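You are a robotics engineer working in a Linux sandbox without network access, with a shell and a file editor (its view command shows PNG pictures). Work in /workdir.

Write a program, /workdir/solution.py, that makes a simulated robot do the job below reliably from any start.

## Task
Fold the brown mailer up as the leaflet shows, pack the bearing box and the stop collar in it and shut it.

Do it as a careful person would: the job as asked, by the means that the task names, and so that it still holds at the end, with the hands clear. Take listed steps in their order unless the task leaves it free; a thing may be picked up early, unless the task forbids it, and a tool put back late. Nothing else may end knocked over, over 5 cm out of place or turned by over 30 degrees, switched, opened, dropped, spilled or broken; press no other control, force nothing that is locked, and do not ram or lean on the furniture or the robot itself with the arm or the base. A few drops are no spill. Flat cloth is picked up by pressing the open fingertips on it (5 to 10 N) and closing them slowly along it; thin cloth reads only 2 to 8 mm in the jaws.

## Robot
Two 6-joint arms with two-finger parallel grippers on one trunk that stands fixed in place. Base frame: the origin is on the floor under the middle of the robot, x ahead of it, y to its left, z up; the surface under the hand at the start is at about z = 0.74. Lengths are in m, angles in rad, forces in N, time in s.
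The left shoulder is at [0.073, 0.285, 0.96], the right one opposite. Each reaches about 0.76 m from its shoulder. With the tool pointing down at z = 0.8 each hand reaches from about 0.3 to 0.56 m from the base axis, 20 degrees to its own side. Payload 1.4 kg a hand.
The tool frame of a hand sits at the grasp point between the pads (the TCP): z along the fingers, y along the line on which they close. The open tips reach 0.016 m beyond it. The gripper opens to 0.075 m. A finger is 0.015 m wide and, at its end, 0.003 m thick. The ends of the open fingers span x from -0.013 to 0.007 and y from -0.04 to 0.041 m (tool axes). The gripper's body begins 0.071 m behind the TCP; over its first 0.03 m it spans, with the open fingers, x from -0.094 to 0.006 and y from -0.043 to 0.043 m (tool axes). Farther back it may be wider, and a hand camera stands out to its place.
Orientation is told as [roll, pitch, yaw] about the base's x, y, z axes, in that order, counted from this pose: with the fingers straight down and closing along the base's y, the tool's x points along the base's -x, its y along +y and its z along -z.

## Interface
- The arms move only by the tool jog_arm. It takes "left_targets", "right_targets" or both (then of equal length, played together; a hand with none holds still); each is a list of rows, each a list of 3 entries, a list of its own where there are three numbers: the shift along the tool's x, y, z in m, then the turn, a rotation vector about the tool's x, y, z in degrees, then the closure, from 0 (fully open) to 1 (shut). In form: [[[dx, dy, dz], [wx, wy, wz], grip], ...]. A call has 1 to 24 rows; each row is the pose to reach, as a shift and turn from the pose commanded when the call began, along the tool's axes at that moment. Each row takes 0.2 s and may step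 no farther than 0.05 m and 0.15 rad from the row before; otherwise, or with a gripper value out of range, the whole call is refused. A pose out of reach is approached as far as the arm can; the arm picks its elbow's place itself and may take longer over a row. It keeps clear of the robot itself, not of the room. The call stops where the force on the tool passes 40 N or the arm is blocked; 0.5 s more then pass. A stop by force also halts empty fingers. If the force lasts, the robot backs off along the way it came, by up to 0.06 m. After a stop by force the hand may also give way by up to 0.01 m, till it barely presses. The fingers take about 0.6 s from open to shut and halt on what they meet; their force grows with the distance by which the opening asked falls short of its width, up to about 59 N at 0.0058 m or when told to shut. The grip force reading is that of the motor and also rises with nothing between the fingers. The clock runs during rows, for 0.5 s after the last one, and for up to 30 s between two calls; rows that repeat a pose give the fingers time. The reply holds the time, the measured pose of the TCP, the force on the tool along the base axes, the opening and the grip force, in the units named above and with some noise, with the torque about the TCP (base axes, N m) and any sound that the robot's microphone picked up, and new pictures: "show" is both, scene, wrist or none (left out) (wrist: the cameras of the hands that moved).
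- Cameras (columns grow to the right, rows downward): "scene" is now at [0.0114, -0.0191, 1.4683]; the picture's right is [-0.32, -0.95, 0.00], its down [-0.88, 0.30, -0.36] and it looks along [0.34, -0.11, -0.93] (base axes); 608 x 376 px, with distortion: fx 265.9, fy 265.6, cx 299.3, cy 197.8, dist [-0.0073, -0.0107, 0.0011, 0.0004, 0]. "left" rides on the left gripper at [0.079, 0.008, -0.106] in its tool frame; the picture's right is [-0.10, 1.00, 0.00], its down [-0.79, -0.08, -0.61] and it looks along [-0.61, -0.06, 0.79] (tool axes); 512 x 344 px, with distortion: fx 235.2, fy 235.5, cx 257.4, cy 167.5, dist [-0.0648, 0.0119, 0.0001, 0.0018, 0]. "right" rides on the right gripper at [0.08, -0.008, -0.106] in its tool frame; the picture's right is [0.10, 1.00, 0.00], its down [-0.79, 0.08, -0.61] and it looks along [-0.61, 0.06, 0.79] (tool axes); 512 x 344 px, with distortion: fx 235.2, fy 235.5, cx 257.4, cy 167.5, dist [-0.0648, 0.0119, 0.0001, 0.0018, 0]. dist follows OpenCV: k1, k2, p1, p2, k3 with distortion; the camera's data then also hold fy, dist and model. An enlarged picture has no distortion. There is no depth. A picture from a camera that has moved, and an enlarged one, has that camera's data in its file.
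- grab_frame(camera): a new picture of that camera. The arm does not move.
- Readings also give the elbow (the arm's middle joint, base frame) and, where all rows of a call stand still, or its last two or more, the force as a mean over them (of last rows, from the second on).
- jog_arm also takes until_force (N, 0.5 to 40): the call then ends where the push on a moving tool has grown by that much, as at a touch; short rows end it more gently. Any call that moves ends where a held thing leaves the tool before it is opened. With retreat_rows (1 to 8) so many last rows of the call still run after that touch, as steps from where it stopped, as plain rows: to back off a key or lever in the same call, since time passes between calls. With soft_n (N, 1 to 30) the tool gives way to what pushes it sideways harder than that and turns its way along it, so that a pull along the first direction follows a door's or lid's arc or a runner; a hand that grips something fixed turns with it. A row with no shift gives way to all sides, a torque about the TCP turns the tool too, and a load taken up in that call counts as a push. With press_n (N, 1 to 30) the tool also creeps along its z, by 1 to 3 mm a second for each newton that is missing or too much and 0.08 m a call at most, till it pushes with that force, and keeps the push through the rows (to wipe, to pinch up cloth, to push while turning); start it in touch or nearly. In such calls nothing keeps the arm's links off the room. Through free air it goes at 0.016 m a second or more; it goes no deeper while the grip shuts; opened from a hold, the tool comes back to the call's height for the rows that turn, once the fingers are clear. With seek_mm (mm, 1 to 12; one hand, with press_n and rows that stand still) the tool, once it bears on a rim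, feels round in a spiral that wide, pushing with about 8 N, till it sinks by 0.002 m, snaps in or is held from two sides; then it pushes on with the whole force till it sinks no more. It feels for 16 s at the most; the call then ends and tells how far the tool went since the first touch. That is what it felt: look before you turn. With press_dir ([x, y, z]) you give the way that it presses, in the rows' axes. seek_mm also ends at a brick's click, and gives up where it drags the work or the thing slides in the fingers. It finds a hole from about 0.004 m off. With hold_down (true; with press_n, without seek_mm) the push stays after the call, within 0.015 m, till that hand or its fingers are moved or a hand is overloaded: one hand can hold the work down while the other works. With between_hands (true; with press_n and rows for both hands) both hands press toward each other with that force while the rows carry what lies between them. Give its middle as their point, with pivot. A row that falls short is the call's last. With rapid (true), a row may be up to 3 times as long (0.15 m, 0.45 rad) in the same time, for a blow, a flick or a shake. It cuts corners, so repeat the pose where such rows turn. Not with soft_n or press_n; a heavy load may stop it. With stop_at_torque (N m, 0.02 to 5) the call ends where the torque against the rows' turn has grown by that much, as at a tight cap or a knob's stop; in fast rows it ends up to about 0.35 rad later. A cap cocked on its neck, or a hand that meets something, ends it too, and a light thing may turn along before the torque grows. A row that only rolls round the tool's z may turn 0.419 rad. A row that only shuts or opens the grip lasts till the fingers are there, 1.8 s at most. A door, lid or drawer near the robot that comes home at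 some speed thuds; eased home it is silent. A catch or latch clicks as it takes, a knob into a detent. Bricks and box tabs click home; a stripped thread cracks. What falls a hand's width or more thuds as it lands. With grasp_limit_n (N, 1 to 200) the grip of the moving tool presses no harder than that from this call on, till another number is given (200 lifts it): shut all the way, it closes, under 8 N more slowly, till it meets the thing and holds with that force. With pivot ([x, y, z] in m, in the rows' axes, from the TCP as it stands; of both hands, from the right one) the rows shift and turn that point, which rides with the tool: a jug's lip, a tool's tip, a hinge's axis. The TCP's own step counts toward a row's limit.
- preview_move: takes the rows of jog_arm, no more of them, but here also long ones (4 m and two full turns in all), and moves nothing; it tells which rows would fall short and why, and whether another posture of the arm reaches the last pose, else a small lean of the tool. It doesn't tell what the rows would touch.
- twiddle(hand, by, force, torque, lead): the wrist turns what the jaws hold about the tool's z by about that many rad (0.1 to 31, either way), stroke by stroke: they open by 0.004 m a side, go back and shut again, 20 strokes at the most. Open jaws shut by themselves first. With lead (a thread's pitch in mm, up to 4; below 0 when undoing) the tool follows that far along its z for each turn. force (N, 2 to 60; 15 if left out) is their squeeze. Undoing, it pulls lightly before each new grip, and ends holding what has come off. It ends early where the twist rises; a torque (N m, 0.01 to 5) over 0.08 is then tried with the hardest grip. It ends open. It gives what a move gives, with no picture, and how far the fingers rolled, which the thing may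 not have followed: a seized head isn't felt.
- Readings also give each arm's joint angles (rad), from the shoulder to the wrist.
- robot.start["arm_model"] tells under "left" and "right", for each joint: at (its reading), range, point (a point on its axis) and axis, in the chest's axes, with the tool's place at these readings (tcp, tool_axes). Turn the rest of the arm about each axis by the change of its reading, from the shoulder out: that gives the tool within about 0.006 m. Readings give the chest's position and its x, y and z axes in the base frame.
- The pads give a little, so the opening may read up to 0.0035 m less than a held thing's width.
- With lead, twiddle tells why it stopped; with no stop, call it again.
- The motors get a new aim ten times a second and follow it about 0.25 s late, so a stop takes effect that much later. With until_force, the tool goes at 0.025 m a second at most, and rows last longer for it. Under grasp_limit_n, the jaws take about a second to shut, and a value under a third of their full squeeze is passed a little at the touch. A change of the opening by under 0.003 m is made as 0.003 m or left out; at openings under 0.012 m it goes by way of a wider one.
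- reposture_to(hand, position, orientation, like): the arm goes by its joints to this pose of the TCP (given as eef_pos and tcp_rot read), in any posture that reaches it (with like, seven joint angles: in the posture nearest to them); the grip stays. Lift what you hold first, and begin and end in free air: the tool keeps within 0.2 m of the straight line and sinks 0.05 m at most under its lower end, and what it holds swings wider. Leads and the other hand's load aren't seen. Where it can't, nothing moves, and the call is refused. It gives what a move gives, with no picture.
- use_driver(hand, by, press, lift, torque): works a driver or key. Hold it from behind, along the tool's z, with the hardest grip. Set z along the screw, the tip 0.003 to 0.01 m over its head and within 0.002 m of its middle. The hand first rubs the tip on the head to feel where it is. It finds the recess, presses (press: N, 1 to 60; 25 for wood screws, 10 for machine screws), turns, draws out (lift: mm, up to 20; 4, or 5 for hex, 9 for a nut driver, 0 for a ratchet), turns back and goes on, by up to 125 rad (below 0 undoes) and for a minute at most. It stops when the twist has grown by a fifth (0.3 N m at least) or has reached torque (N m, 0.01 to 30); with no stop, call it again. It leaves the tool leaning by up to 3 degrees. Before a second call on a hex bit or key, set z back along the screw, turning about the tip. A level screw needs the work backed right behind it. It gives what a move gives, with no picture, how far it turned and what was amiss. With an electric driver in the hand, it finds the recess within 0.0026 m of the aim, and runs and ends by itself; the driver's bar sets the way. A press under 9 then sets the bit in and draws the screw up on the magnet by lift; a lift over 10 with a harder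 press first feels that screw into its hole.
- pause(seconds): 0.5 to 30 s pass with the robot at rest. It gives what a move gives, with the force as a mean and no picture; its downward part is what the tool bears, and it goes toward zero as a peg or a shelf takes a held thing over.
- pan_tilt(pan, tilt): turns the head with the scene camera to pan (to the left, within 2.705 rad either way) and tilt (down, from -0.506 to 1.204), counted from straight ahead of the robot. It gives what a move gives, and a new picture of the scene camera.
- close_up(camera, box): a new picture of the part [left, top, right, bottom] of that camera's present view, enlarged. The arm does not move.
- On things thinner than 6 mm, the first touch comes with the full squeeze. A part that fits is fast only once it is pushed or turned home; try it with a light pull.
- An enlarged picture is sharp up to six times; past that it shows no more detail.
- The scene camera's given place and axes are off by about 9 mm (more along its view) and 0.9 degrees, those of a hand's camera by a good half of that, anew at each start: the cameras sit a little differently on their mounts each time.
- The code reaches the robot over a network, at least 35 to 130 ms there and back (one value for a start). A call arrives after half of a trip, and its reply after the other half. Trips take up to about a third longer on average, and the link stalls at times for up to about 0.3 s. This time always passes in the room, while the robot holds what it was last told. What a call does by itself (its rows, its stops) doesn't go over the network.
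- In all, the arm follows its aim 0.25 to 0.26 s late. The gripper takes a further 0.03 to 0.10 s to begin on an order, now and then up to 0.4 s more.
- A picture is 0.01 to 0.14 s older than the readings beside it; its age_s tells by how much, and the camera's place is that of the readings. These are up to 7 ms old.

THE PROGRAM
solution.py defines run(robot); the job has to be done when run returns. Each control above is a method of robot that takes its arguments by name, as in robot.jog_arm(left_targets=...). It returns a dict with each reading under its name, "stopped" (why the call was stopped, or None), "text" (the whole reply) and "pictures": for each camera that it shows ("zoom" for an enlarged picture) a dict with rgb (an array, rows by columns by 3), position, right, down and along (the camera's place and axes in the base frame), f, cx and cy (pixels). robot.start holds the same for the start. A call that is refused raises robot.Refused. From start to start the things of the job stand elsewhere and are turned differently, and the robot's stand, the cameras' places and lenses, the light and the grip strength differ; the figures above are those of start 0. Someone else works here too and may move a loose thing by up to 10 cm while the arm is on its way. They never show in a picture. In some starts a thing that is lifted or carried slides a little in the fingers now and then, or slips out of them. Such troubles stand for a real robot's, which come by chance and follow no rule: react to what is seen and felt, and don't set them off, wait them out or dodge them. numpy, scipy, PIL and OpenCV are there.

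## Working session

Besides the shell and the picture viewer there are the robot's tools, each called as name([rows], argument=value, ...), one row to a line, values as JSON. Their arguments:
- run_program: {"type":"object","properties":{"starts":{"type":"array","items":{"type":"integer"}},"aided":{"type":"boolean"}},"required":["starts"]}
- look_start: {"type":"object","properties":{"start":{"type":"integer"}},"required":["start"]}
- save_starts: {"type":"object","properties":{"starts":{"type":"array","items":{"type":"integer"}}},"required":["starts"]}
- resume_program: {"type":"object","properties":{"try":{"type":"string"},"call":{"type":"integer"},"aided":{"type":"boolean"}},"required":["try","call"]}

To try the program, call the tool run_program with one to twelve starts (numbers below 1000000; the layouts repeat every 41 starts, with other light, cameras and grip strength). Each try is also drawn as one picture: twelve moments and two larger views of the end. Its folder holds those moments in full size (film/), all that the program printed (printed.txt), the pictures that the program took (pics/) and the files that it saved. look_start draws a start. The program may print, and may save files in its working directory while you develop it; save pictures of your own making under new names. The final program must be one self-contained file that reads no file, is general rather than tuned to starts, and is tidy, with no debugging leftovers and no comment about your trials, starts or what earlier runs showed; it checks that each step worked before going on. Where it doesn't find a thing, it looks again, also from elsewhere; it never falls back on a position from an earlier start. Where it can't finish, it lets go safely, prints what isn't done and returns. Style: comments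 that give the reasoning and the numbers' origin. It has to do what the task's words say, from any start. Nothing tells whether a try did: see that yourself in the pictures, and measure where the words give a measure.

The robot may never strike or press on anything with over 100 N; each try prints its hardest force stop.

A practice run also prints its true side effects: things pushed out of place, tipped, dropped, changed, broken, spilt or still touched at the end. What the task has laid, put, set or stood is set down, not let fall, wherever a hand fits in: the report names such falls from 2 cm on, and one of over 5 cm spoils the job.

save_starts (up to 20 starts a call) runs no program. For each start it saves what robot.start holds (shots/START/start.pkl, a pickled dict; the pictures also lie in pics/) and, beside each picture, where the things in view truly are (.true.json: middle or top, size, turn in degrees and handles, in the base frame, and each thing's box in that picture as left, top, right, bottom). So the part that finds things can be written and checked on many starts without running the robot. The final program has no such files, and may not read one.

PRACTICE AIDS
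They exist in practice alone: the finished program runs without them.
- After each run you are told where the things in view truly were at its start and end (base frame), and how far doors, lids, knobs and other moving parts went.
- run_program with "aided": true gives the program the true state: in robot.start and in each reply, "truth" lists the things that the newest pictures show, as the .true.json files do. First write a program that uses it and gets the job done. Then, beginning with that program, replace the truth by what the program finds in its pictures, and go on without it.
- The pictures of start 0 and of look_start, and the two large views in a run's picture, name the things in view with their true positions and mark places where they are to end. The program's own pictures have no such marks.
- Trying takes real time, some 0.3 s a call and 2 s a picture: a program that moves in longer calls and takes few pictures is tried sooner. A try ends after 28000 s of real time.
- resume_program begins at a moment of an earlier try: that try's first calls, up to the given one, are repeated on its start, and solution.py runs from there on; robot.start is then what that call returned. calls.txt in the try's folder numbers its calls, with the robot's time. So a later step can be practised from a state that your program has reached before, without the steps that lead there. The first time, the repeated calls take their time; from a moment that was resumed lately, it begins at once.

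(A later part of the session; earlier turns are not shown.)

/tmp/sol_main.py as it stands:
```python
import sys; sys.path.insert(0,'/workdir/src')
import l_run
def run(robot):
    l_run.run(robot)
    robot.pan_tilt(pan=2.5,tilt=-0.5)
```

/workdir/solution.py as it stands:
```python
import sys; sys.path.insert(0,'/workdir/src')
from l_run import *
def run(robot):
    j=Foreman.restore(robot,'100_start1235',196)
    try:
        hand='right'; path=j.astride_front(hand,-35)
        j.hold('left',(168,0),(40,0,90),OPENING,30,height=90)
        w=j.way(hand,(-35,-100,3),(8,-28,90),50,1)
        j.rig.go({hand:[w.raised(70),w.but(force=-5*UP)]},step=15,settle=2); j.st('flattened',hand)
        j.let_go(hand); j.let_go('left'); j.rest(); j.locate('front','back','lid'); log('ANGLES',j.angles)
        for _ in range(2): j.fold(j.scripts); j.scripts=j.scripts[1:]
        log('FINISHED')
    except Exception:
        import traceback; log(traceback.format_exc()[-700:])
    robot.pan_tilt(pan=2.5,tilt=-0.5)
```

resume_program(try="100_start1235", call=196, aided=true)

```text
start 1235: the program ran to its end; ended at 501 s after 56 calls; force stops 0; side effects: none; picture: runs/101_start1235/film.png
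truly, at the start (base frame, m): brown mailer middle [0.248, 0.018, 0.741], turned -114.0 degrees; bearing box middle [0.2, 0.354, 0.749], turned -53.0 degrees; brown mailer inside top [0.252, 0.016, 0.743], turned -114.0 degrees; stop collar middle [0.353, -0.4, 0.748], turned 164.0 degrees; brown mailer left outer wall middle [0.3, 0.132, 0.741], turned to -0.0 degrees (shut 90.0, open 0.0); brown mailer left wall top middle [0.314, 0.164, 0.741], turned to 0.0 degrees (shut 90.0, open 0.0); brown mailer left back ear middle [0.374, 0.087, 0.741], turned to 0.0 degrees (shut 90.0, open 0.0); brown mailer left inner wall middle [0.328, 0.195, 0.741], turned to 0.0 degrees (shut 90.0, open 0.0); brown mailer left front ear middle [0.217, 0.159, 0.741], turned to -0.0 degrees (shut 90.0, open 0.0); brown mailer back wall middle [0.328, -0.019, 0.741], turned to -0.0 degrees (shut 90.0, open 0.0); brown mailer right back ear middle [0.279, -0.123, 0.741], turned to 0.0 degrees (shut 90.0, open 0.0); brown mailer right lid wing middle [0.363, -0.15, 0.741], turned to 0.0 degrees (shut 90.0, open 0.0); brown mailer left lid wing middle [0.451, 0.041, 0.741], turned to 0.0 degrees (shut 90.0, open 0.0); brown mailer front wall middle [0.168, 0.054, 0.741], turned to 0.0 degrees (shut 90.0, open 0.0); brown mailer right outer wall middle [0.196, -0.096, 0.741], turned to -0.0 degrees (shut 90.0, open 0.0); brown mailer right wall top middle [0.182, -0.127, 0.741], turned to 0.0 degrees (shut 90.0, open 0.0)
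truly, at the end (base frame, m): brown mailer middle [0.419, -0.124, 0.742], turned -105.0 degrees; brown mailer inside top [0.423, -0.125, 0.743], turned -105.0 degrees; stop collar middle [0.356, -0.477, 0.748], turned 164.0 degrees; brown mailer right lid wing middle [0.478, -0.247, 0.855], turned to 21.4 degrees (shut 90.0, open 0.0); brown mailer right inner wall middle [0.369, -0.311, 0.742], turned to -0.0 degrees (shut 90.0, open 0.0); brown mailer right wall top middle [0.378, -0.278, 0.742], turned to 0.0 degrees (shut 90.0, open 0.0); brown mailer left front ear middle [0.379, 0.0, 0.773], turned to -39.4 degrees (shut 90.0, open 0.0); brown mailer right front ear middle [0.323, -0.212, 0.773], turned to -39.4 degrees (shut 90.0, open 0.0); brown mailer right outer wall middle [0.387, -0.245, 0.742], turned to 0.0 degrees (shut 90.0, open 0.0); brown mailer right back ear middle [0.43, -0.222, 0.775], turned to 83.7 degrees (shut 90.0, open 0.0); brown mailer left inner wall middle [0.468, 0.064, 0.742], turned to 0.4 degrees (shut 90.0, open 0.0); brown mailer left wall top middle [0.46, 0.031, 0.742], turned to -0.4 degrees (shut 90.0, open 0.0); brown mailer left outer wall middle [0.451, -0.003, 0.742], turned to -0.0 degrees (shut 90.0, open 0.0); brown mailer left lid wing middle [0.538, -0.046, 0.85], turned to -1.0 degrees (shut 90.0, open 0.0); brown mailer lid middle [0.511, -0.148, 0.85], turned to -26.2 degrees (shut 90.0, open 0.0); brown mailer tuck flap middle [0.556, -0.16, 0.918], turned to -1.3 degrees (shut 90.0, open 0.0)
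truly, parts that move: brown mailer left outer wall turns from 90 (shut) to 0 (open) degrees: -0 at the start, -2.8 to 1.9 on the way, -0 at the end; brown mailer left wall top turns from 90 (shut) to 0 (open) degrees: 0 at the start, -0.5 to 1.1 on the way, -0.4 at the end; brown mailer left back ear turns from 90 (shut) to 0 (open) degrees: 0 at the start, -75.6 to 0.4 on the way, -43 at the end; brown mailer left inner wall turns from 90 (shut) to 0 (open) degrees: 0 at the start, -0.3 to 1.4 on the way, 0.4 at the end; brown mailer left front ear turns from 90 (shut) to 0 (open) degrees: -0 at the start, -73.5 to 0.5 on the way, -39.4 at the end; brown mailer back wall turns from 90 (shut) to 0 (open) degrees: -0 at the start, -0.1 to 161.5 on the way, 82.5 at the end; brown mailer right back ear turns from 90 (shut) to 0 (open) degrees: 0 at the start, -75.6 to 160.5 on the way, 83.7 at the end; brown mailer right lid wing turns from 90 (shut) to 0 (open) degrees: 0 at the start, 0 to 46.9 on the way, 21.4 at the end
```

```bash
cd /workdir; W=190 ./lg 101_start1235 flattened 30
```

```text
201 407s flattened r [-30.9 -116.3 3.7] e[4 -16 1] F[1.3 -3.5 10.3] w50.9 | BW=90 LBE=-43 lid=-26 M[417, -122, 742] -106.0
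locate None ('front', 'back', 'lid') [418.7 -119.8 -105.2 14 92.5 -29.2] moved [0.5 0.3 0.1] 214 0.85 iou 0.894 | RBE=-43 RLW=21 M[417, -122, 742] -105.0
ANGLES {'back': 92.48805476466941, 'right wing': 20, 'front': 13.978589910889676, 'lid': -29.189319282212193, 'left back ear': -38, 'right back ear': -38}
room ('fold_front', 'right') 33
SAVED 205 before fold_front 414s
208 422s hold l [-165.1 3.4 7.2] e[3 3 -1] F[-6.3 3.5 27] w74.5 | BW=90 FW=15 LBE=-43 lid=-26 RLW=21 M[417, -122, 742] -105.0
209 427s under r [-33.6 -115.4 2.4] e[1 -2 1] F[0.5 -0.1 0.1] w50.0 | BW=90 FW=15 LBE=-43 lid=-26 M[417, -122, 742] -105.0
210 429s bend 35 f1.0 r [-34.6 -102.4 26.1] e[0 1 0] F[-0.4 0.6 -1.3] w50.0 | BW=90 FW=34 LBE=-43 lid=-26 RBE=-43 M[417, -122, 742] -105.0
211 430s bend 46 f0.8 r [-36.2 -95.5 35.9] e[-1 -3 -2] F[-1.2 -1.3 -0.5] w50.0 | BW=90 FW=44 LBE=-43 lid=-26 RBE=-43 M[417, -122, 744] -105.0
212 431s bend 53 f1.3 r [-34.1 -89.8 41] e[1 -6 -4] F[-0.2 -2.6 -1.8] w50.2 | BW=90 FW=52 LBE=-43 LOW=-3 lid=-26 RBE=-43 M[417, -122, 744] -105.0
213 432s bend 62 f2.4 r [-32.6 -81.5 44.6] e[2 -3 -4] F[0.2 -3 -1.6] w50.2 | BW=90 FW=61 LBE=-43 lid=-26 RLW=21 M[418, -122, 743] -105.0
214 433s bend 71 f3.0 r [-32.7 -73.9 48.3] e[2 -4 -3] F[0.5 -4.4 0] w50.2 | BW=90 FW=70 LBE=-43 lid=-26 RLW=21 M[418, -123, 742] -105.0
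215 434s bend 81 f3.6 r [-31.4 -65.9 50.5] e[4 -3 -2] F[0.9 -4.3 -1.2] w50.2 | BW=90 FW=80 LBE=-43 lid=-26 RLW=21 M[418, -123, 743] -105.0
216 435s bend 94 f4.1 r [-31.8 -54.2 51.7] e[3 -1 -1] F[0.3 -3.1 0] w46.6 | BW=90 FW=92 LBE=-43 lid=-26 RLW=21 M[419, -123, 743] -105.0
217 437s bend 107 f4.2 r [-33.4 -43.5 49.4] e[2 -1 -2] F[-1.3 -4.7 0.6] w38.0 | BW=90 FW=106 LBE=-43 lid=-26 RLW=21 M[419, -123, 742] -105.0
218 438s bend 121 f4.3 r [-31.9 -31.8 46.2] e[3 -1 -0] F[0.7 -4.3 2] w30.8 | BW=90 FW=120 LBE=-43 lid=-26 RBE=-43 M[419, -123, 742] -105.0
219 439s bend 135 f4.4 r [-33 -21.1 38.9] e[2 0 -0] F[-0.2 -3.5 2.1] w30.6 | BW=90 FW=135 LBE=-43 lid=-26 RBE=-43 M[419, -123, 742] -105.0
220 441s crease 7 133.6 137.3 r [-34.1 -20.1 38.2] e[-1 1 -1] F[-0.8 -2.7 4.1] w30.4 | BW=90 FW=136 LBE=-43 lid=-26 RBE=-43 M[419, -123, 741] -105.0
221 443s crease 14 137.3 141.0 r [-34.8 -17.6 35.9] e[-1 2 -2] F[-1.6 -4.5 7.6] w30.6 | BW=90 FW=140 LBE=-43 LFE=-6 lid=-26 RBE=-43 RFE=-6 M[419, -123, 741] -105.0
222 444s crease 18 141.2 144.9 r [-35.7 -14.8 33.5] e[-1 3 -2] F[-1.7 -5 11] w30.4 | BW=90 FW=143 LBE=-43 LFE=-12 lid=-26 RBE=-43 RFE=-12 M[419, -123, 741] -105.0
223 446s crease 21 143.9 147.6 r [-37.1 -13 31.7] e[-1 2 -2] F[-1.8 -6.1 14.9] w30.4 | BW=90 FW=146 LBE=-43 LFE=-20 lid=-26 RBE=-43 RFE=-20 M[419, -123, 741] -105.0
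224 448s crease 23 146.7 150.4 r [-37.8 -11.3 29.7] e[-1 2 -2] F[-1.9 -6.5 17.6] w30.4 | BW=90 FW=149 LBE=-43 LFE=-27 lid=-26 RBE=-43 RFE=-27 M[419, -123, 741] -105.0
225 449s crease 25 149.0 152.7 r [-38.2 -10.3 27.7] e[-0 1 -2] F[-2.8 -6.3 18.8] w30.2 | BW=90 FW=150 LBE=-43 LFE=-34 lid=-26 RBE=-43 RFE=-34 M[419, -123, 741] -105.0
226 451s crease 27 152.0 155.6 r [-39.3 -7.8 26] e[-1 3 -2] F[-2.6 -5.2 20.7] w30.2 | BW=90 FW=154 LBE=-43 LFE=-48 lid=-26 RBE=-43 RFE=-48 M[419, -123, 741] -105.0
227 452s crease 29 159.2 162.9 r [-38 -7.3 18.7] e[1 1 -7] F[-3.6 -4 20.5] w30.1 | BW=90 FW=161 LBE=-43 LFE=-71 lid=-26 RBE=-43 RFE=-71 M[419, -123, 741] -105.0
locate None ('front', 'back', 'lid') [420.3 -121.2 -104.6 89.8 92.1 -28.6] moved [1.6 -1.4 0.7] 236 0.85 iou 0.878 | LFE=-39 RBE=-43 RFE=-39 RLW=21 M[419, -124, 742] -105.0
DONE ('fold_front', 'right') {'front': 90, 'back': 92, 'lid': -29} | LFE=-39 RBE=-43 RFE=-39 RLW=21 M[419, -124, 742] -105.0
room ('ear_in', 'right', 'back') 47
SAVED 233 before ear_in 465s
CAP 236 left 1.01 [-2.4 9.8 5.6 3.1 -5.5 -0.6]
```

```bash
cd /workdir; cp /tmp/sol_main.py solution.py
```

```text
(no output)
```

run_program(starts=[2050,2051,2052,2053,2054,2055,2056,2057,2058,2059,2060,2061], aided=true)

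```text
start 2050: the program ran to its end; ended at 1001 s after 521 calls; force stops 0; side effects: none; picture: runs/102_start2050/film.png
truly, at the start (base frame, m): brown mailer middle [0.36, -0.095, 0.741], turned -21.0 degrees; bearing box middle [0.224, 0.201, 0.749], turned -160.0 degrees; brown mailer inside top [0.361, -0.091, 0.743], turned -21.0 degrees; stop collar middle [0.279, -0.403, 0.748], turned -154.0 degrees; brown mailer left back ear middle [0.283, 0.027, 0.741], turned to 0.0 degrees (shut 90.0, open 0.0); brown mailer left outer wall middle [0.243, -0.051, 0.741], turned to -0.0 degrees (shut 90.0, open 0.0); brown mailer left wall top middle [0.21, -0.039, 0.741], turned to -0.0 degrees (shut 90.0, open 0.0); brown mailer left lid wing middle [0.323, 0.106, 0.741], turned to 0.0 degrees (shut 90.0, open 0.0); brown mailer left inner wall middle [0.178, -0.027, 0.741], turned to 0.0 degrees (shut 90.0, open 0.0); brown mailer back wall middle [0.391, -0.012, 0.741], turned to -0.0 degrees (shut 90.0, open 0.0); brown mailer lid middle [0.421, 0.068, 0.741], turned to -0.0 degrees (shut 90.0, open 0.0); brown mailer left front ear middle [0.222, -0.136, 0.741], turned to -0.0 degrees (shut 90.0, open 0.0); brown mailer front wall middle [0.329, -0.177, 0.741], turned to 0.0 degrees (shut 90.0, open 0.0); brown mailer tuck flap middle [0.45, 0.146, 0.741], turned to -0.0 degrees (shut 90.0, open 0.0); brown mailer right front ear middle [0.437, -0.217, 0.741], turned to -0.0 degrees (shut 90.0, open 0.0); brown mailer right back ear middle [0.498, -0.054, 0.741], turned to 0.0 degrees (shut 90.0, open 0.0)
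truly, at the end (base frame, m): brown mailer middle [0.363, -0.013, 0.741], turned -90.0 degrees; bearing box middle [0.354, 0.01, 0.752], turned 90.0 degrees; brown mailer right wall top middle [0.363, -0.104, 0.805], turned to 87.4 degrees (shut 90.0, open 0.0); brown mailer left wall top middle [0.363, 0.077, 0.805], turned to 87.8 degrees (shut 90.0, open 0.0); brown mailer right outer wall middle [0.363, -0.107, 0.773], turned to 89.6 degrees (shut 90.0, open 0.0); brown mailer left outer wall middle [0.363, 0.08, 0.773], turned to 89.6 degrees (shut 90.0, open 0.0); brown mailer right front ear middle [0.331, -0.104, 0.772], turned to 89.5 degrees (shut 90.0, open 0.0); brown mailer left front ear middle [0.331, 0.077, 0.772], turned to 89.5 degrees (shut 90.0, open 0.0); brown mailer right inner wall middle [0.363, -0.1, 0.774], turned to 92.0 degrees (shut 90.0, open 0.0); brown mailer right lid wing middle [0.364, -0.095, 0.779], turned to 91.6 degrees (shut 90.0, open 0.0); brown mailer left inner wall middle [0.363, 0.073, 0.774], turned to 91.5 degrees (shut 90.0, open 0.0); brown mailer left lid wing middle [0.364, 0.068, 0.779], turned to 90.8 degrees (shut 90.0, open 0.0); brown mailer lid middle [0.363, -0.013, 0.802], turned to 91.2 degrees (shut 90.0, open 0.0); brown mailer front wall middle [0.306, -0.014, 0.773], turned to 89.2 degrees (shut 90.0, open 0.0); brown mailer tuck flap middle [0.309, -0.014, 0.772], turned to 88.4 degrees (shut 90.0, open 0.0); brown mailer back wall middle [0.419, -0.013, 0.773], turned to 91.2 degrees (shut 90.0, open 0.0)
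truly, parts that move: brown mailer left back ear turns from 90 (shut) to 0 (open) degrees: 0 at the start, -78.7 to 167.4 on the way, 89.5 at the end; brown mailer left outer wall turns from 90 (shut) to 0 (open) degrees: -0 at the start, -0.5 to 90.4 on the way, 89.6 at the end; brown mailer left wall top turns from 90 (shut) to 0 (open) degrees: -0 at the start, -1.4 to 97.7 on the way, 87.8 at the end; brown mailer left lid wing turns from 90 (shut) to 0 (open) degrees: 0 at the start, 0 to 169.2 on the way, 90.8 at the end; brown mailer left inner wall turns from 90 (shut) to 0 (open) degrees: 0 at the start, -0.1 to 109.8 on the way, 91.5 at the end; brown mailer back wall turns from 90 (shut) to 0 (open) degrees: -0 at the start, -0 to 162.5 on the way, 91.2 at the end; brown mailer lid turns from 90 (shut) to 0 (open) degrees: -0 at the start, -63 to 91.2 on the way, 91.2 at the end; brown mailer left front ear turns from 90 (shut) to 0 (open) degrees: -0 at the start, -77.8 to 164.2 on the way, 89.5 at the end
The mailer is folded, packed and shut.

start 2051: the program ran to its end; ended at 1047 s after 533 calls; force stops 0; side effects: none; picture: runs/102_start2051/film.png
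truly, at the start (base frame, m): brown mailer middle [0.28, -0.018, 0.741], turned -105.0 degrees; bearing box middle [0.327, 0.3, 0.749], turned 162.0 degrees; brown mailer inside top [0.284, -0.019, 0.743], turned -105.0 degrees; stop collar middle [0.461, -0.359, 0.748], turned 2.0 degrees; brown mailer left outer wall middle [0.313, 0.103, 0.741], turned to -0.0 degrees (shut 90.0, open 0.0); brown mailer left wall top middle [0.322, 0.137, 0.741], turned to 0.0 degrees (shut 90.0, open 0.0); brown mailer left back ear middle [0.394, 0.07, 0.741], turned to 0.0 degrees (shut 90.0, open 0.0); brown mailer left inner wall middle [0.331, 0.17, 0.741], turned to 0.0 degrees (shut 90.0, open 0.0); brown mailer left front ear middle [0.227, 0.116, 0.741], turned to -0.0 degrees (shut 90.0, open 0.0); brown mailer back wall middle [0.365, -0.041, 0.741], turned to -0.0 degrees (shut 90.0, open 0.0); brown mailer right back ear middle [0.333, -0.151, 0.741], turned to 0.0 degrees (shut 90.0, open 0.0); brown mailer right outer wall middle [0.247, -0.138, 0.741], turned to -0.0 degrees (shut 90.0, open 0.0); brown mailer right wall top middle [0.238, -0.172, 0.741], turned to 0.0 degrees (shut 90.0, open 0.0); brown mailer front wall middle [0.195, 0.005, 0.741], turned to 0.0 degrees (shut 90.0, open 0.0); brown mailer right inner wall middle [0.229, -0.205, 0.741], turned to 0.0 degrees (shut 90.0, open 0.0); brown mailer left lid wing middle [0.476, 0.038, 0.741], turned to 0.0 degrees (shut 90.0, open 0.0)
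truly, at the end (base frame, m): brown mailer middle [0.377, -0.026, 0.741], turned -91.0 degrees; bearing box middle [0.37, -0.003, 0.752], turned 90.0 degrees; brown mailer right wall top middle [0.376, -0.116, 0.805], turned to 86.8 degrees (shut 90.0, open 0.0); brown mailer left wall top middle [0.378, 0.064, 0.805], turned to 86.9 degrees (shut 90.0, open 0.0); brown mailer right outer wall middle [0.376, -0.119, 0.773], turned to 89.6 degrees (shut 90.0, open 0.0); brown mailer right front ear middle [0.344, -0.116, 0.772], turned to 89.5 degrees (shut 90.0, open 0.0); brown mailer left outer wall middle [0.378, 0.068, 0.773], turned to 89.6 degrees (shut 90.0, open 0.0); brown mailer left front ear middle [0.346, 0.065, 0.772], turned to 89.5 degrees (shut 90.0, open 0.0); brown mailer right inner wall middle [0.376, -0.112, 0.774], turned to 92.5 degrees (shut 90.0, open 0.0); brown mailer right lid wing middle [0.377, -0.107, 0.779], turned to 91.0 degrees (shut 90.0, open 0.0); brown mailer left inner wall middle [0.378, 0.061, 0.774], turned to 92.5 degrees (shut 90.0, open 0.0); brown mailer left lid wing middle [0.379, 0.056, 0.779], turned to 91.0 degrees (shut 90.0, open 0.0); brown mailer lid middle [0.377, -0.026, 0.802], turned to 91.2 degrees (shut 90.0, open 0.0); brown mailer front wall middle [0.32, -0.025, 0.773], turned to 89.2 degrees (shut 90.0, open 0.0); brown mailer tuck flap middle [0.323, -0.025, 0.772], turned to 88.4 degrees (shut 90.0, open 0.0); brown mailer back wall middle [0.433, -0.026, 0.773], turned to 91.2 degrees (shut 90.0, open 0.0)
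truly, parts that move: brown mailer left outer wall turns from 90 (shut) to 0 (open) degrees: -0 at the start, -1.5 to 90.4 on the way, 89.6 at the end; brown mailer left wall top turns from 90 (shut) to 0 (open) degrees: 0 at the start, -0.5 to 98 on the way, 86.9 at the end; brown mailer left back ear turns from 90 (shut) to 0 (open) degrees: 0 at the start, -77.7 to 162.6 on the way, 89.5 at the end; brown mailer left inner wall turns from 90 (shut) to 0 (open) degrees: 0 at the start, -0.1 to 110.3 on the way, 92.5 at the end; brown mailer left front ear turns from 90 (shut) to 0 (open) degrees: -0 at the start, -73.3 to 162.9 on the way, 89.5 at the end; brown mailer back wall turns from 90 (shut) to 0 (open) degrees: -0 at the start, -0.1 to 162.1 on the way, 91.2 at the end; brown mailer right back ear turns from 90 (shut) to 0 (open) degrees: 0 at the start, -77.7 to 161.2 on the way, 89.5 at the end; brown mailer right outer wall turns from 90 (shut) to 0 (open) degrees: -0 at the start, -1.5 to 90.4 on the way, 89.6 at the end
lift_back was broken off: the finger did not catch the edge of the card
lift_back has not worked: back at 0 degrees
The mailer is folded, packed and shut.

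start 2052: the program ran to its end; ended at 960 s after 523 calls; force stops 0; side effects: none; picture: runs/102_start2052/film.png
truly, at the start (base frame, m): brown mailer middle [0.293, -0.071, 0.741], turned -122.0 degrees; bearing box middle [0.292, 0.217, 0.749], turned -45.0 degrees; brown mailer inside top [0.297, -0.073, 0.743], turned -122.0 degrees; stop collar middle [0.341, -0.411, 0.748], turned 61.0 degrees; brown mailer left front ear middle [0.282, 0.072, 0.741], turned to -0.0 degrees (shut 90.0, open 0.0); brown mailer front wall middle [0.219, -0.024, 0.741], turned to 0.0 degrees (shut 90.0, open 0.0); brown mailer left outer wall middle [0.36, 0.034, 0.741], turned to -0.0 degrees (shut 90.0, open 0.0); brown mailer left wall top middle [0.379, 0.064, 0.741], turned to 0.0 degrees (shut 90.0, open 0.0); brown mailer left inner wall middle [0.398, 0.093, 0.741], turned to 0.0 degrees (shut 90.0, open 0.0); brown mailer left back ear middle [0.428, -0.021, 0.741], turned to 0.0 degrees (shut 90.0, open 0.0); brown mailer back wall middle [0.368, -0.119, 0.741], turned to -0.0 degrees (shut 90.0, open 0.0); brown mailer right front ear middle [0.159, -0.122, 0.741], turned to -0.0 degrees (shut 90.0, open 0.0); brown mailer right outer wall middle [0.226, -0.177, 0.741], turned to -0.0 degrees (shut 90.0, open 0.0); brown mailer left lid wing middle [0.497, -0.076, 0.741], turned to 0.0 degrees (shut 90.0, open 0.0); brown mailer right wall top middle [0.208, -0.206, 0.741], turned to 0.0 degrees (shut 90.0, open 0.0); brown mailer right back ear middle [0.305, -0.215, 0.741], turned to 0.0 degrees (shut 90.0, open 0.0)
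truly, at the end (base frame, m): brown mailer middle [0.358, -0.002, 0.741], turned -94.0 degrees; brown mailer left wall top middle [0.364, 0.088, 0.805], turned to 87.2 degrees (shut 90.0, open 0.0); brown mailer right wall top middle [0.352, -0.092, 0.805], turned to 87.2 degrees (shut 90.0, open 0.0); brown mailer left outer wall middle [0.364, 0.091, 0.773], turned to 89.6 degrees (shut 90.0, open 0.0); brown mailer right outer wall middle [0.352, -0.095, 0.773], turned to 89.6 degrees (shut 90.0, open 0.0); brown mailer left front ear middle [0.332, 0.09, 0.772], turned to 89.5 degrees (shut 90.0, open 0.0); brown mailer left inner wall middle [0.364, 0.084, 0.774], turned to 92.1 degrees (shut 90.0, open 0.0); brown mailer right inner wall middle [0.352, -0.088, 0.774], turned to 92.1 degrees (shut 90.0, open 0.0); brown mailer right lid wing middle [0.354, -0.084, 0.779], turned to 90.1 degrees (shut 90.0, open 0.0); brown mailer right front ear middle [0.32, -0.09, 0.772], turned to 89.5 degrees (shut 90.0, open 0.0); brown mailer left lid wing middle [0.364, 0.079, 0.779], turned to 92.2 degrees (shut 90.0, open 0.0); brown mailer lid middle [0.358, -0.002, 0.802], turned to 91.2 degrees (shut 90.0, open 0.0); brown mailer front wall middle [0.301, 0.002, 0.773], turned to 89.2 degrees (shut 90.0, open 0.0); brown mailer tuck flap middle [0.304, 0.002, 0.772], turned to 88.4 degrees (shut 90.0, open 0.0); brown mailer back wall middle [0.414, -0.005, 0.773], turned to 91.2 degrees (shut 90.0, open 0.0)
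truly, parts that move: brown mailer left front ear turns from 90 (shut) to 0 (open) degrees: -0 at the start, -71.9 to 157.2 on the way, 89.5 at the end; brown mailer front wall turns from 90 (shut) to 0 (open) degrees: 0 at the start, 0 to 160 on the way, 89.2 at the end; brown mailer left outer wall turns from 90 (shut) to 0 (open) degrees: -0 at the start, -1.5 to 90.4 on the way, 89.6 at the end; brown mailer left wall top turns from 90 (shut) to 0 (open) degrees: 0 at the start, -0.4 to 98.1 on the way, 87.2 at the end; brown mailer left inner wall turns from 90 (shut) to 0 (open) degrees: 0 at the start, 0 to 111.1 on the way, 92.1 at the end; brown mailer left back ear turns from 90 (shut) to 0 (open) degrees: 0 at the start, -78.4 to 171.4 on the way, 89.5 at the end; brown mailer back wall turns from 90 (shut) to 0 (open) degrees: -0 at the start, -0 to 162.4 on the way, 91.2 at the end; brown mailer right front ear turns from 90 (shut) to 0 (open) degrees: -0 at the start, -71.9 to 163.5 on the way, 89.5 at the end
The mailer is folded, packed and shut.

start 2053: the program ran to its end; ended at 1109 s after 579 calls; force stops 0; side effects: none; picture: runs/102_start2053/film.png
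truly, at the start (base frame, m): brown mailer middle [0.406, 0.012, 0.741], turned -102.0 degrees; bearing box middle [0.53, 0.283, 0.749], turned -60.0 degrees; brown mailer inside top [0.41, 0.011, 0.743], turned -102.0 degrees; stop collar middle [0.351, -0.25, 0.748], turned -42.0 degrees; brown mailer right front ear middle [0.298, -0.082, 0.741], turned to -0.0 degrees (shut 90.0, open 0.0); brown mailer right outer wall middle [0.38, -0.11, 0.741], turned to -0.0 degrees (shut 90.0, open 0.0); brown mailer right wall top middle [0.373, -0.144, 0.741], turned to 0.0 degrees (shut 90.0, open 0.0); brown mailer right inner wall middle [0.366, -0.178, 0.741], turned to 0.0 degrees (shut 90.0, open 0.0); brown mailer front wall middle [0.32, 0.03, 0.741], turned to 0.0 degrees (shut 90.0, open 0.0); brown mailer right back ear middle [0.467, -0.118, 0.741], turned to 0.0 degrees (shut 90.0, open 0.0); brown mailer back wall middle [0.492, -0.006, 0.741], turned to -0.0 degrees (shut 90.0, open 0.0); brown mailer right lid wing middle [0.555, -0.127, 0.741], turned to 0.0 degrees (shut 90.0, open 0.0); brown mailer left front ear middle [0.345, 0.143, 0.741], turned to -0.0 degrees (shut 90.0, open 0.0); brown mailer left outer wall middle [0.432, 0.135, 0.741], turned to -0.0 degrees (shut 90.0, open 0.0); brown mailer lid middle [0.577, -0.024, 0.741], turned to -0.0 degrees (shut 90.0, open 0.0); brown mailer left back ear middle [0.515, 0.107, 0.741], turned to 0.0 degrees (shut 90.0, open 0.0)
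truly, at the end (base frame, m): brown mailer middle [0.343, -0.043, 0.741], turned -93.0 degrees; bearing box middle [0.334, -0.021, 0.752], turned -93.0 degrees; brown mailer left wall top middle [0.348, 0.047, 0.804], turned to 92.5 degrees (shut 90.0, open 0.0); brown mailer right wall top middle [0.338, -0.133, 0.805], turned to 87.0 degrees (shut 90.0, open 0.0); brown mailer left outer wall middle [0.348, 0.051, 0.773], turned to 89.6 degrees (shut 90.0, open 0.0); brown mailer right outer wall middle [0.338, -0.136, 0.773], turned to 89.6 degrees (shut 90.0, open 0.0); brown mailer left front ear middle [0.316, 0.049, 0.772], turned to 89.5 degrees (shut 90.0, open 0.0); brown mailer left inner wall middle [0.348, 0.043, 0.773], turned to 86.8 degrees (shut 90.0, open 0.0); brown mailer left lid wing middle [0.348, 0.038, 0.779], turned to 92.1 degrees (shut 90.0, open 0.0); brown mailer right lid wing middle [0.34, -0.125, 0.779], turned to 90.6 degrees (shut 90.0, open 0.0); brown mailer right inner wall middle [0.339, -0.129, 0.774], turned to 92.4 degrees (shut 90.0, open 0.0); brown mailer right front ear middle [0.307, -0.131, 0.772], turned to 89.5 degrees (shut 90.0, open 0.0); brown mailer lid middle [0.343, -0.043, 0.802], turned to 91.2 degrees (shut 90.0, open 0.0); brown mailer front wall middle [0.286, -0.04, 0.773], turned to 89.2 degrees (shut 90.0, open 0.0); brown mailer tuck flap middle [0.289, -0.04, 0.772], turned to 88.4 degrees (shut 90.0, open 0.0); brown mailer back wall middle [0.399, -0.046, 0.773], turned to 91.2 degrees (shut 90.0, open 0.0)
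truly, parts that move: brown mailer right front ear turns from 90 (shut) to 0 (open) degrees: -0 at the start, -73 to 156.4 on the way, 89.5 at the end; brown mailer right outer wall turns from 90 (shut) to 0 (open) degrees: -0 at the start, -0.1 to 90.4 on the way, 89.6 at the end; brown mailer right wall top turns from 90 (shut) to 0 (open) degrees: 0 at the start, -0.4 to 97.9 on the way, 87 at the end; brown mailer right inner wall turns from 90 (shut) to 0 (open) degrees: 0 at the start, -0.1 to 111.2 on the way, 92.4 at the end; brown mailer front wall turns from 90 (shut) to 0 (open) degrees: 0 at the start, 0 to 160.9 on the way, 89.2 at the end; brown mailer right back ear turns from 90 (shut) to 0 (open) degrees: 0 at the start, -77.5 to 165.1 on the way, 89.5 at the end; brown mailer back wall turns from 90 (shut) to 0 (open) degrees: -0 at the start, -0 to 162.1 on the way, 91.2 at the end; brown mailer right lid wing turns from 90 (shut) to 0 (open) degrees: 0 at the start, 0 to 169.7 on the way, 90.6 at the end
The mailer is folded, packed and shut.

start 2054: the program ran to its end; ended at 1052 s after 544 calls; force stops 0; side effects: none; picture: runs/102_start2054/film.png
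truly, at the start (base frame, m): brown mailer middle [0.382, -0.137, 0.741], turned 38.0 degrees; bearing box middle [0.399, 0.26, 0.749], turned 148.0 degrees; brown mailer inside top [0.38, -0.134, 0.743], turned 38.0 degrees; stop collar middle [0.259, -0.421, 0.748], turned -137.0 degrees; brown mailer lid middle [0.276, 0.001, 0.741], turned to -0.0 degrees (shut 90.0, open 0.0); brown mailer left outer wall middle [0.284, -0.213, 0.741], turned to -0.0 degrees (shut 90.0, open 0.0); brown mailer left front ear middle [0.344, -0.276, 0.741], turned to -0.0 degrees (shut 90.0, open 0.0); brown mailer tuck flap middle [0.225, 0.067, 0.741], turned to -0.0 degrees (shut 90.0, open 0.0); brown mailer left wall top middle [0.256, -0.234, 0.741], turned to 0.0 degrees (shut 90.0, open 0.0); brown mailer left inner wall middle [0.229, -0.255, 0.741], turned to 0.0 degrees (shut 90.0, open 0.0); brown mailer right lid wing middle [0.359, 0.066, 0.741], turned to 0.0 degrees (shut 90.0, open 0.0); brown mailer back wall middle [0.328, -0.067, 0.741], turned to -0.0 degrees (shut 90.0, open 0.0); brown mailer left back ear middle [0.238, -0.138, 0.741], turned to 0.0 degrees (shut 90.0, open 0.0); brown mailer left lid wing middle [0.192, -0.063, 0.741], turned to 0.0 degrees (shut 90.0, open 0.0); brown mailer front wall middle [0.436, -0.206, 0.741], turned to 0.0 degrees (shut 90.0, open 0.0); brown mailer right back ear middle [0.42, 0.002, 0.741], turned to 0.0 degrees (shut 90.0, open 0.0)
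truly, at the end (base frame, m): brown mailer middle [0.384, -0.025, 0.741], turned -91.0 degrees; bearing box middle [0.379, -0.003, 0.752], turned 89.0 degrees; brown mailer right wall top middle [0.382, -0.115, 0.805], turned to 88.6 degrees (shut 90.0, open 0.0); brown mailer left wall top middle [0.387, 0.065, 0.805], turned to 89.5 degrees (shut 90.0, open 0.0); brown mailer right outer wall middle [0.382, -0.119, 0.773], turned to 89.6 degrees (shut 90.0, open 0.0); brown mailer right front ear middle [0.35, -0.114, 0.772], turned to 89.5 degrees (shut 90.0, open 0.0); brown mailer left front ear middle [0.355, 0.066, 0.772], turned to 89.5 degrees (shut 90.0, open 0.0); brown mailer left outer wall middle [0.387, 0.068, 0.773], turned to 89.6 degrees (shut 90.0, open 0.0); brown mailer right inner wall middle [0.382, -0.111, 0.774], turned to 90.8 degrees (shut 90.0, open 0.0); brown mailer right lid wing middle [0.383, -0.107, 0.779], turned to 90.8 degrees (shut 90.0, open 0.0); brown mailer left inner wall middle [0.387, 0.061, 0.774], turned to 89.8 degrees (shut 90.0, open 0.0); brown mailer left lid wing middle [0.387, 0.056, 0.779], turned to 91.1 degrees (shut 90.0, open 0.0); brown mailer lid middle [0.385, -0.025, 0.802], turned to 91.2 degrees (shut 90.0, open 0.0); brown mailer front wall middle [0.327, -0.024, 0.773], turned to 89.2 degrees (shut 90.0, open 0.0); brown mailer tuck flap middle [0.33, -0.024, 0.772], turned to 88.4 degrees (shut 90.0, open 0.0); brown mailer back wall middle [0.44, -0.027, 0.773], turned to 91.2 degrees (shut 90.0, open 0.0)
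truly, parts that move: brown mailer lid turns from 90 (shut) to 0 (open) degrees: -0 at the start, -65 to 91.2 on the way, 91.2 at the end; brown mailer left outer wall turns from 90 (shut) to 0 (open) degrees: -0 at the start, -1.4 to 90.4 on the way, 89.6 at the end; brown mailer left front ear turns from 90 (shut) to 0 (open) degrees: -0 at the start, -72.3 to 167.7 on the way, 89.5 at the end; brown mailer tuck flap turns from 90 (shut) to 0 (open) degrees: -0 at the start, -3.8 to 119.7 on the way, 88.4 at the end; brown mailer left wall top turns from 90 (shut) to 0 (open) degrees: 0 at the start, -0.5 to 97.8 on the way, 89.5 at the end; brown mailer left inner wall turns from 90 (shut) to 0 (open) degrees: 0 at the start, -0.1 to 108.3 on the way, 89.8 at the end; brown mailer right lid wing turns from 90 (shut) to 0 (open) degrees: 0 at the start, 0 to 170.6 on the way, 90.8 at the end; brown mailer back wall turns from 90 (shut) to 0 (open) degrees: -0 at the start, -0.1 to 162.2 on the way, 91.2 at the end
The mailer is folded, packed and shut.

start 2055: the program ran to its end; ended at 1043 s after 556 calls; force stops 0; side effects: none; picture: runs/102_start2055/film.png
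truly, at the start (base frame, m): brown mailer middle [0.248, 0.018, 0.741], turned -114.0 degrees; bearing box middle [0.2, 0.354, 0.749], turned -53.0 degrees; brown mailer inside top [0.252, 0.016, 0.743], turned -114.0 degrees; stop collar middle [0.353, -0.4, 0.748], turned 164.0 degrees; brown mailer left outer wall middle [0.3, 0.132, 0.741], turned to -0.0 degrees (shut 90.0, open 0.0); brown mailer left wall top middle [0.314, 0.164, 0.741], turned to 0.0 degrees (shut 90.0, open 0.0); brown mailer left inner wall middle [0.328, 0.195, 0.741], turned to 0.0 degrees (shut 90.0, open 0.0); brown mailer left back ear middle [0.374, 0.087, 0.741], turned to 0.0 degrees (shut 90.0, open 0.0); brown mailer left front ear middle [0.217, 0.159, 0.741], turned to -0.0 degrees (shut 90.0, open 0.0); brown mailer right back ear middle [0.279, -0.123, 0.741], turned to 0.0 degrees (shut 90.0, open 0.0); brown mailer back wall middle [0.328, -0.019, 0.741], turned to -0.0 degrees (shut 90.0, open 0.0); brown mailer front wall middle [0.168, 0.054, 0.741], turned to 0.0 degrees (shut 90.0, open 0.0); brown mailer right outer wall middle [0.196, -0.096, 0.741], turned to -0.0 degrees (shut 90.0, open 0.0); brown mailer left lid wing middle [0.451, 0.041, 0.741], turned to 0.0 degrees (shut 90.0, open 0.0); brown mailer right wall top middle [0.182, -0.127, 0.741], turned to 0.0 degrees (shut 90.0, open 0.0); brown mailer right lid wing middle [0.363, -0.15, 0.741], turned to 0.0 degrees (shut 90.0, open 0.0)
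truly, at the end (base frame, m): brown mailer middle [0.367, -0.028, 0.741], turned -89.0 degrees; bearing box middle [0.358, -0.006, 0.752], turned -179.0 degrees; brown mailer right wall top middle [0.368, -0.118, 0.805], turned to 87.5 degrees (shut 90.0, open 0.0); brown mailer left wall top middle [0.366, 0.062, 0.805], turned to 87.0 degrees (shut 90.0, open 0.0); brown mailer right outer wall middle [0.368, -0.121, 0.773], turned to 89.6 degrees (shut 90.0, open 0.0); brown mailer left outer wall middle [0.365, 0.066, 0.773], turned to 89.6 degrees (shut 90.0, open 0.0); brown mailer right front ear middle [0.337, -0.118, 0.772], turned to 89.5 degrees (shut 90.0, open 0.0); brown mailer left front ear middle [0.334, 0.062, 0.772], turned to 89.5 degrees (shut 90.0, open 0.0); brown mailer right inner wall middle [0.368, -0.114, 0.774], turned to 91.9 degrees (shut 90.0, open 0.0); brown mailer right lid wing middle [0.369, -0.11, 0.779], turned to 90.3 degrees (shut 90.0, open 0.0); brown mailer left inner wall middle [0.366, 0.059, 0.774], turned to 92.4 degrees (shut 90.0, open 0.0); brown mailer left lid wing middle [0.367, 0.054, 0.779], turned to 91.6 degrees (shut 90.0, open 0.0); brown mailer lid middle [0.367, -0.028, 0.802], turned to 91.2 degrees (shut 90.0, open 0.0); brown mailer front wall middle [0.31, -0.029, 0.773], turned to 89.2 degrees (shut 90.0, open 0.0); brown mailer tuck flap middle [0.313, -0.029, 0.772], turned to 88.4 degrees (shut 90.0, open 0.0); brown mailer back wall middle [0.423, -0.027, 0.773], turned to 91.2 degrees (shut 90.0, open 0.0)
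truly, parts that move: brown mailer left outer wall turns from 90 (shut) to 0 (open) degrees: -0 at the start, -1 to 90.4 on the way, 89.6 at the end; brown mailer left wall top turns from 90 (shut) to 0 (open) degrees: 0 at the start, -0.5 to 97.9 on the way, 87 at the end; brown mailer left inner wall turns from 90 (shut) to 0 (open) degrees: 0 at the start, -0.3 to 109.6 on the way, 92.4 at the end; brown mailer left back ear turns from 90 (shut) to 0 (open) degrees: 0 at the start, -75.9 to 166.2 on the way, 89.5 at the end; brown mailer left front ear turns from 90 (shut) to 0 (open) degrees: -0 at the start, -73.5 to 163 on the way, 89.5 at the end; brown mailer right back ear turns from 90 (shut) to 0 (open) degrees: 0 at the start, -75.9 to 164.1 on the way, 89.5 at the end; brown mailer back wall turns from 90 (shut) to 0 (open) degrees: -0 at the start, -0 to 161.6 on the way, 91.2 at the end; brown mailer front wall turns from 90 (shut) to 0 (open) degrees: 0 at the start, 0 to 160.7 on the way, 89.2 at the end
The mailer is folded, packed and shut.

start 2056: the program ran to its end; ended at 1028 s after 546 calls; force stops 0; side effects: none; picture: runs/102_start2056/film.png
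truly, at the start (base frame, m): brown mailer middle [0.464, -0.056, 0.741], turned -77.0 degrees; bearing box middle [0.56, 0.208, 0.749], turned 81.0 degrees; brown mailer inside top [0.468, -0.055, 0.743], turned -77.0 degrees; stop collar middle [0.616, -0.388, 0.748], turned -83.0 degrees; brown mailer right front ear middle [0.406, -0.188, 0.741], turned to -0.0 degrees (shut 90.0, open 0.0); brown mailer left inner wall middle [0.419, 0.133, 0.741], turned to 0.0 degrees (shut 90.0, open 0.0); brown mailer right inner wall middle [0.509, -0.245, 0.741], turned to 0.0 degrees (shut 90.0, open 0.0)
truly, at the end (base frame, m): brown mailer middle [0.396, 0.031, 0.741], turned -87.0 degrees; brown mailer left wall top middle [0.391, 0.121, 0.804], turned to 90.6 degrees (shut 90.0, open 0.0); brown mailer right wall top middle [0.401, -0.059, 0.805], turned to 88.7 degrees (shut 90.0, open 0.0); brown mailer left outer wall middle [0.391, 0.124, 0.773], turned to 89.6 degrees (shut 90.0, open 0.0); brown mailer left front ear middle [0.359, 0.119, 0.772], turned to 89.5 degrees (shut 90.0, open 0.0); brown mailer right front ear middle [0.369, -0.061, 0.772], turned to 89.5 degrees (shut 90.0, open 0.0); brown mailer left inner wall middle [0.392, 0.117, 0.773], turned to 88.7 degrees (shut 90.0, open 0.0); brown mailer left lid wing middle [0.393, 0.112, 0.779], turned to 91.2 degrees (shut 90.0, open 0.0); brown mailer right outer wall middle [0.401, -0.062, 0.773], turned to 89.6 degrees (shut 90.0, open 0.0); brown mailer right inner wall middle [0.401, -0.055, 0.774], turned to 90.7 degrees (shut 90.0, open 0.0); brown mailer right lid wing middle [0.401, -0.051, 0.779], turned to 90.8 degrees (shut 90.0, open 0.0); brown mailer lid middle [0.396, 0.031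, 0.802], turned to 91.2 degrees (shut 90.0, open 0.0); brown mailer front wall middle [0.339, 0.028, 0.773], turned to 89.2 degrees (shut 90.0, open 0.0); brown mailer tuck flap middle [0.342, 0.028, 0.772], turned to 88.4 degrees (shut 90.0, open 0.0); brown mailer back wall middle [0.452, 0.034, 0.773], turned to 91.2 degrees (shut 90.0, open 0.0)
truly, parts that move: brown mailer right front ear turns from 90 (shut) to 0 (open) degrees: -0 at the start, -72.9 to 168 on the way, 89.5 at the end; brown mailer left inner wall turns from 90 (shut) to 0 (open) degrees: 0 at the start, -0.2 to 110.7 on the way, 88.7 at the end; brown mailer right inner wall turns from 90 (shut) to 0 (open) degrees: 0 at the start, 0 to 108.9 on the way, 90.7 at the end; brown mailer front wall turns from 90 (shut) to 0 (open) degrees: 0 at the start, 0 to 162 on the way, 89.2 at the end; brown mailer left outer wall turns from 90 (shut) to 0 (open) degrees: -0 at the start, -2.8 to 90.4 on the way, 89.6 at the end; brown mailer back wall turns from 90 (shut) to 0 (open) degrees: -0 at the start, -0 to 162.5 on the way, 91.2 at the end; brown mailer left front ear turns from 90 (shut) to 0 (open) degrees: -0 at the start, -72.9 to 163.1 on the way, 89.5 at the end; brown mailer left back ear turns from 90 (shut) to 0 (open) degrees: 0 at the start, -78.8 to 168.6 on the way, 89.5 at the end
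ear_in has not worked: right front ear at 85 degrees, front at 90 degrees, back at 78 degrees
The mailer is folded, packed and shut.

start 2057: the program ran to its end; ended at 1047 s after 532 calls; force stops 0; side effects: none; picture: runs/102_start2057/film.png
truly, at the start (base frame, m): brown mailer middle [0.308, -0.181, 0.741], turned -106.0 degrees; bearing box middle [0.233, 0.237, 0.749], turned 11.0 degrees; brown mailer inside top [0.312, -0.182, 0.743], turned -106.0 degrees; stop collar middle [0.466, -0.489, 0.748], turned 48.0 degrees; brown mailer left front ear middle [0.258, -0.046, 0.741], turned to -0.0 degrees (shut 90.0, open 0.0); brown mailer left wall top middle [0.353, -0.028, 0.741], turned to 0.0 degrees (shut 90.0, open 0.0); brown mailer left inner wall middle [0.363, 0.005, 0.741], turned to 0.0 degrees (shut 90.0, open 0.0); brown mailer left outer wall middle [0.343, -0.061, 0.741], turned to -0.0 degrees (shut 90.0, open 0.0); brown mailer front wall middle [0.224, -0.156, 0.741], turned to 0.0 degrees (shut 90.0, open 0.0); brown mailer left back ear middle [0.424, -0.095, 0.741], turned to 0.0 degrees (shut 90.0, open 0.0); brown mailer back wall middle [0.393, -0.206, 0.741], turned to -0.0 degrees (shut 90.0, open 0.0); brown mailer right inner wall middle [0.253, -0.367, 0.741], turned to 0.0 degrees (shut 90.0, open 0.0); brown mailer left lid wing middle [0.506, -0.13, 0.741], turned to 0.0 degrees (shut 90.0, open 0.0); brown mailer right front ear middle [0.193, -0.267, 0.741], turned to -0.0 degrees (shut 90.0, open 0.0); brown mailer right wall top middle [0.263, -0.335, 0.741], turned to 0.0 degrees (shut 90.0, open 0.0); brown mailer right outer wall middle [0.273, -0.301, 0.741], turned to -0.0 degrees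 (shut 90.0, open 0.0)
truly, at the end (base frame, m): brown mailer middle [0.375, -0.01, 0.741], turned -89.0 degrees; bearing box middle [0.367, 0.009, 0.752], turned -89.0 degrees; brown mailer left wall top middle [0.373, 0.08, 0.804], turned to 92.9 degrees (shut 90.0, open 0.0); brown mailer right wall top middle [0.376, -0.101, 0.805], turned to 87.3 degrees (shut 90.0, open 0.0); brown mailer left outer wall middle [0.373, 0.083, 0.773], turned to 89.6 degrees (shut 90.0, open 0.0); brown mailer left front ear middle [0.341, 0.079, 0.772], turned to 89.5 degrees (shut 90.0, open 0.0); brown mailer right outer wall middle [0.376, -0.104, 0.773], turned to 89.6 degrees (shut 90.0, open 0.0); brown mailer right front ear middle [0.344, -0.101, 0.772], turned to 89.5 degrees (shut 90.0, open 0.0); brown mailer left inner wall middle [0.373, 0.076, 0.773], turned to 86.5 degrees (shut 90.0, open 0.0); brown mailer left lid wing middle [0.374, 0.071, 0.779], turned to 92.3 degrees (shut 90.0, open 0.0); brown mailer right inner wall middle [0.376, -0.097, 0.774], turned to 92.1 degrees (shut 90.0, open 0.0); brown mailer right lid wing middle [0.377, -0.092, 0.779], turned to 91.4 degrees (shut 90.0, open 0.0); brown mailer lid middle [0.375, -0.01, 0.802], turned to 91.2 degrees (shut 90.0, open 0.0); brown mailer front wall middle [0.318, -0.011, 0.773], turned to 89.2 degrees (shut 90.0, open 0.0); brown mailer tuck flap middle [0.321, -0.011, 0.772], turned to 88.4 degrees (shut 90.0, open 0.0); brown mailer back wall middle [0.431, -0.01, 0.773], turned to 91.2 degrees (shut 90.0, open 0.0)
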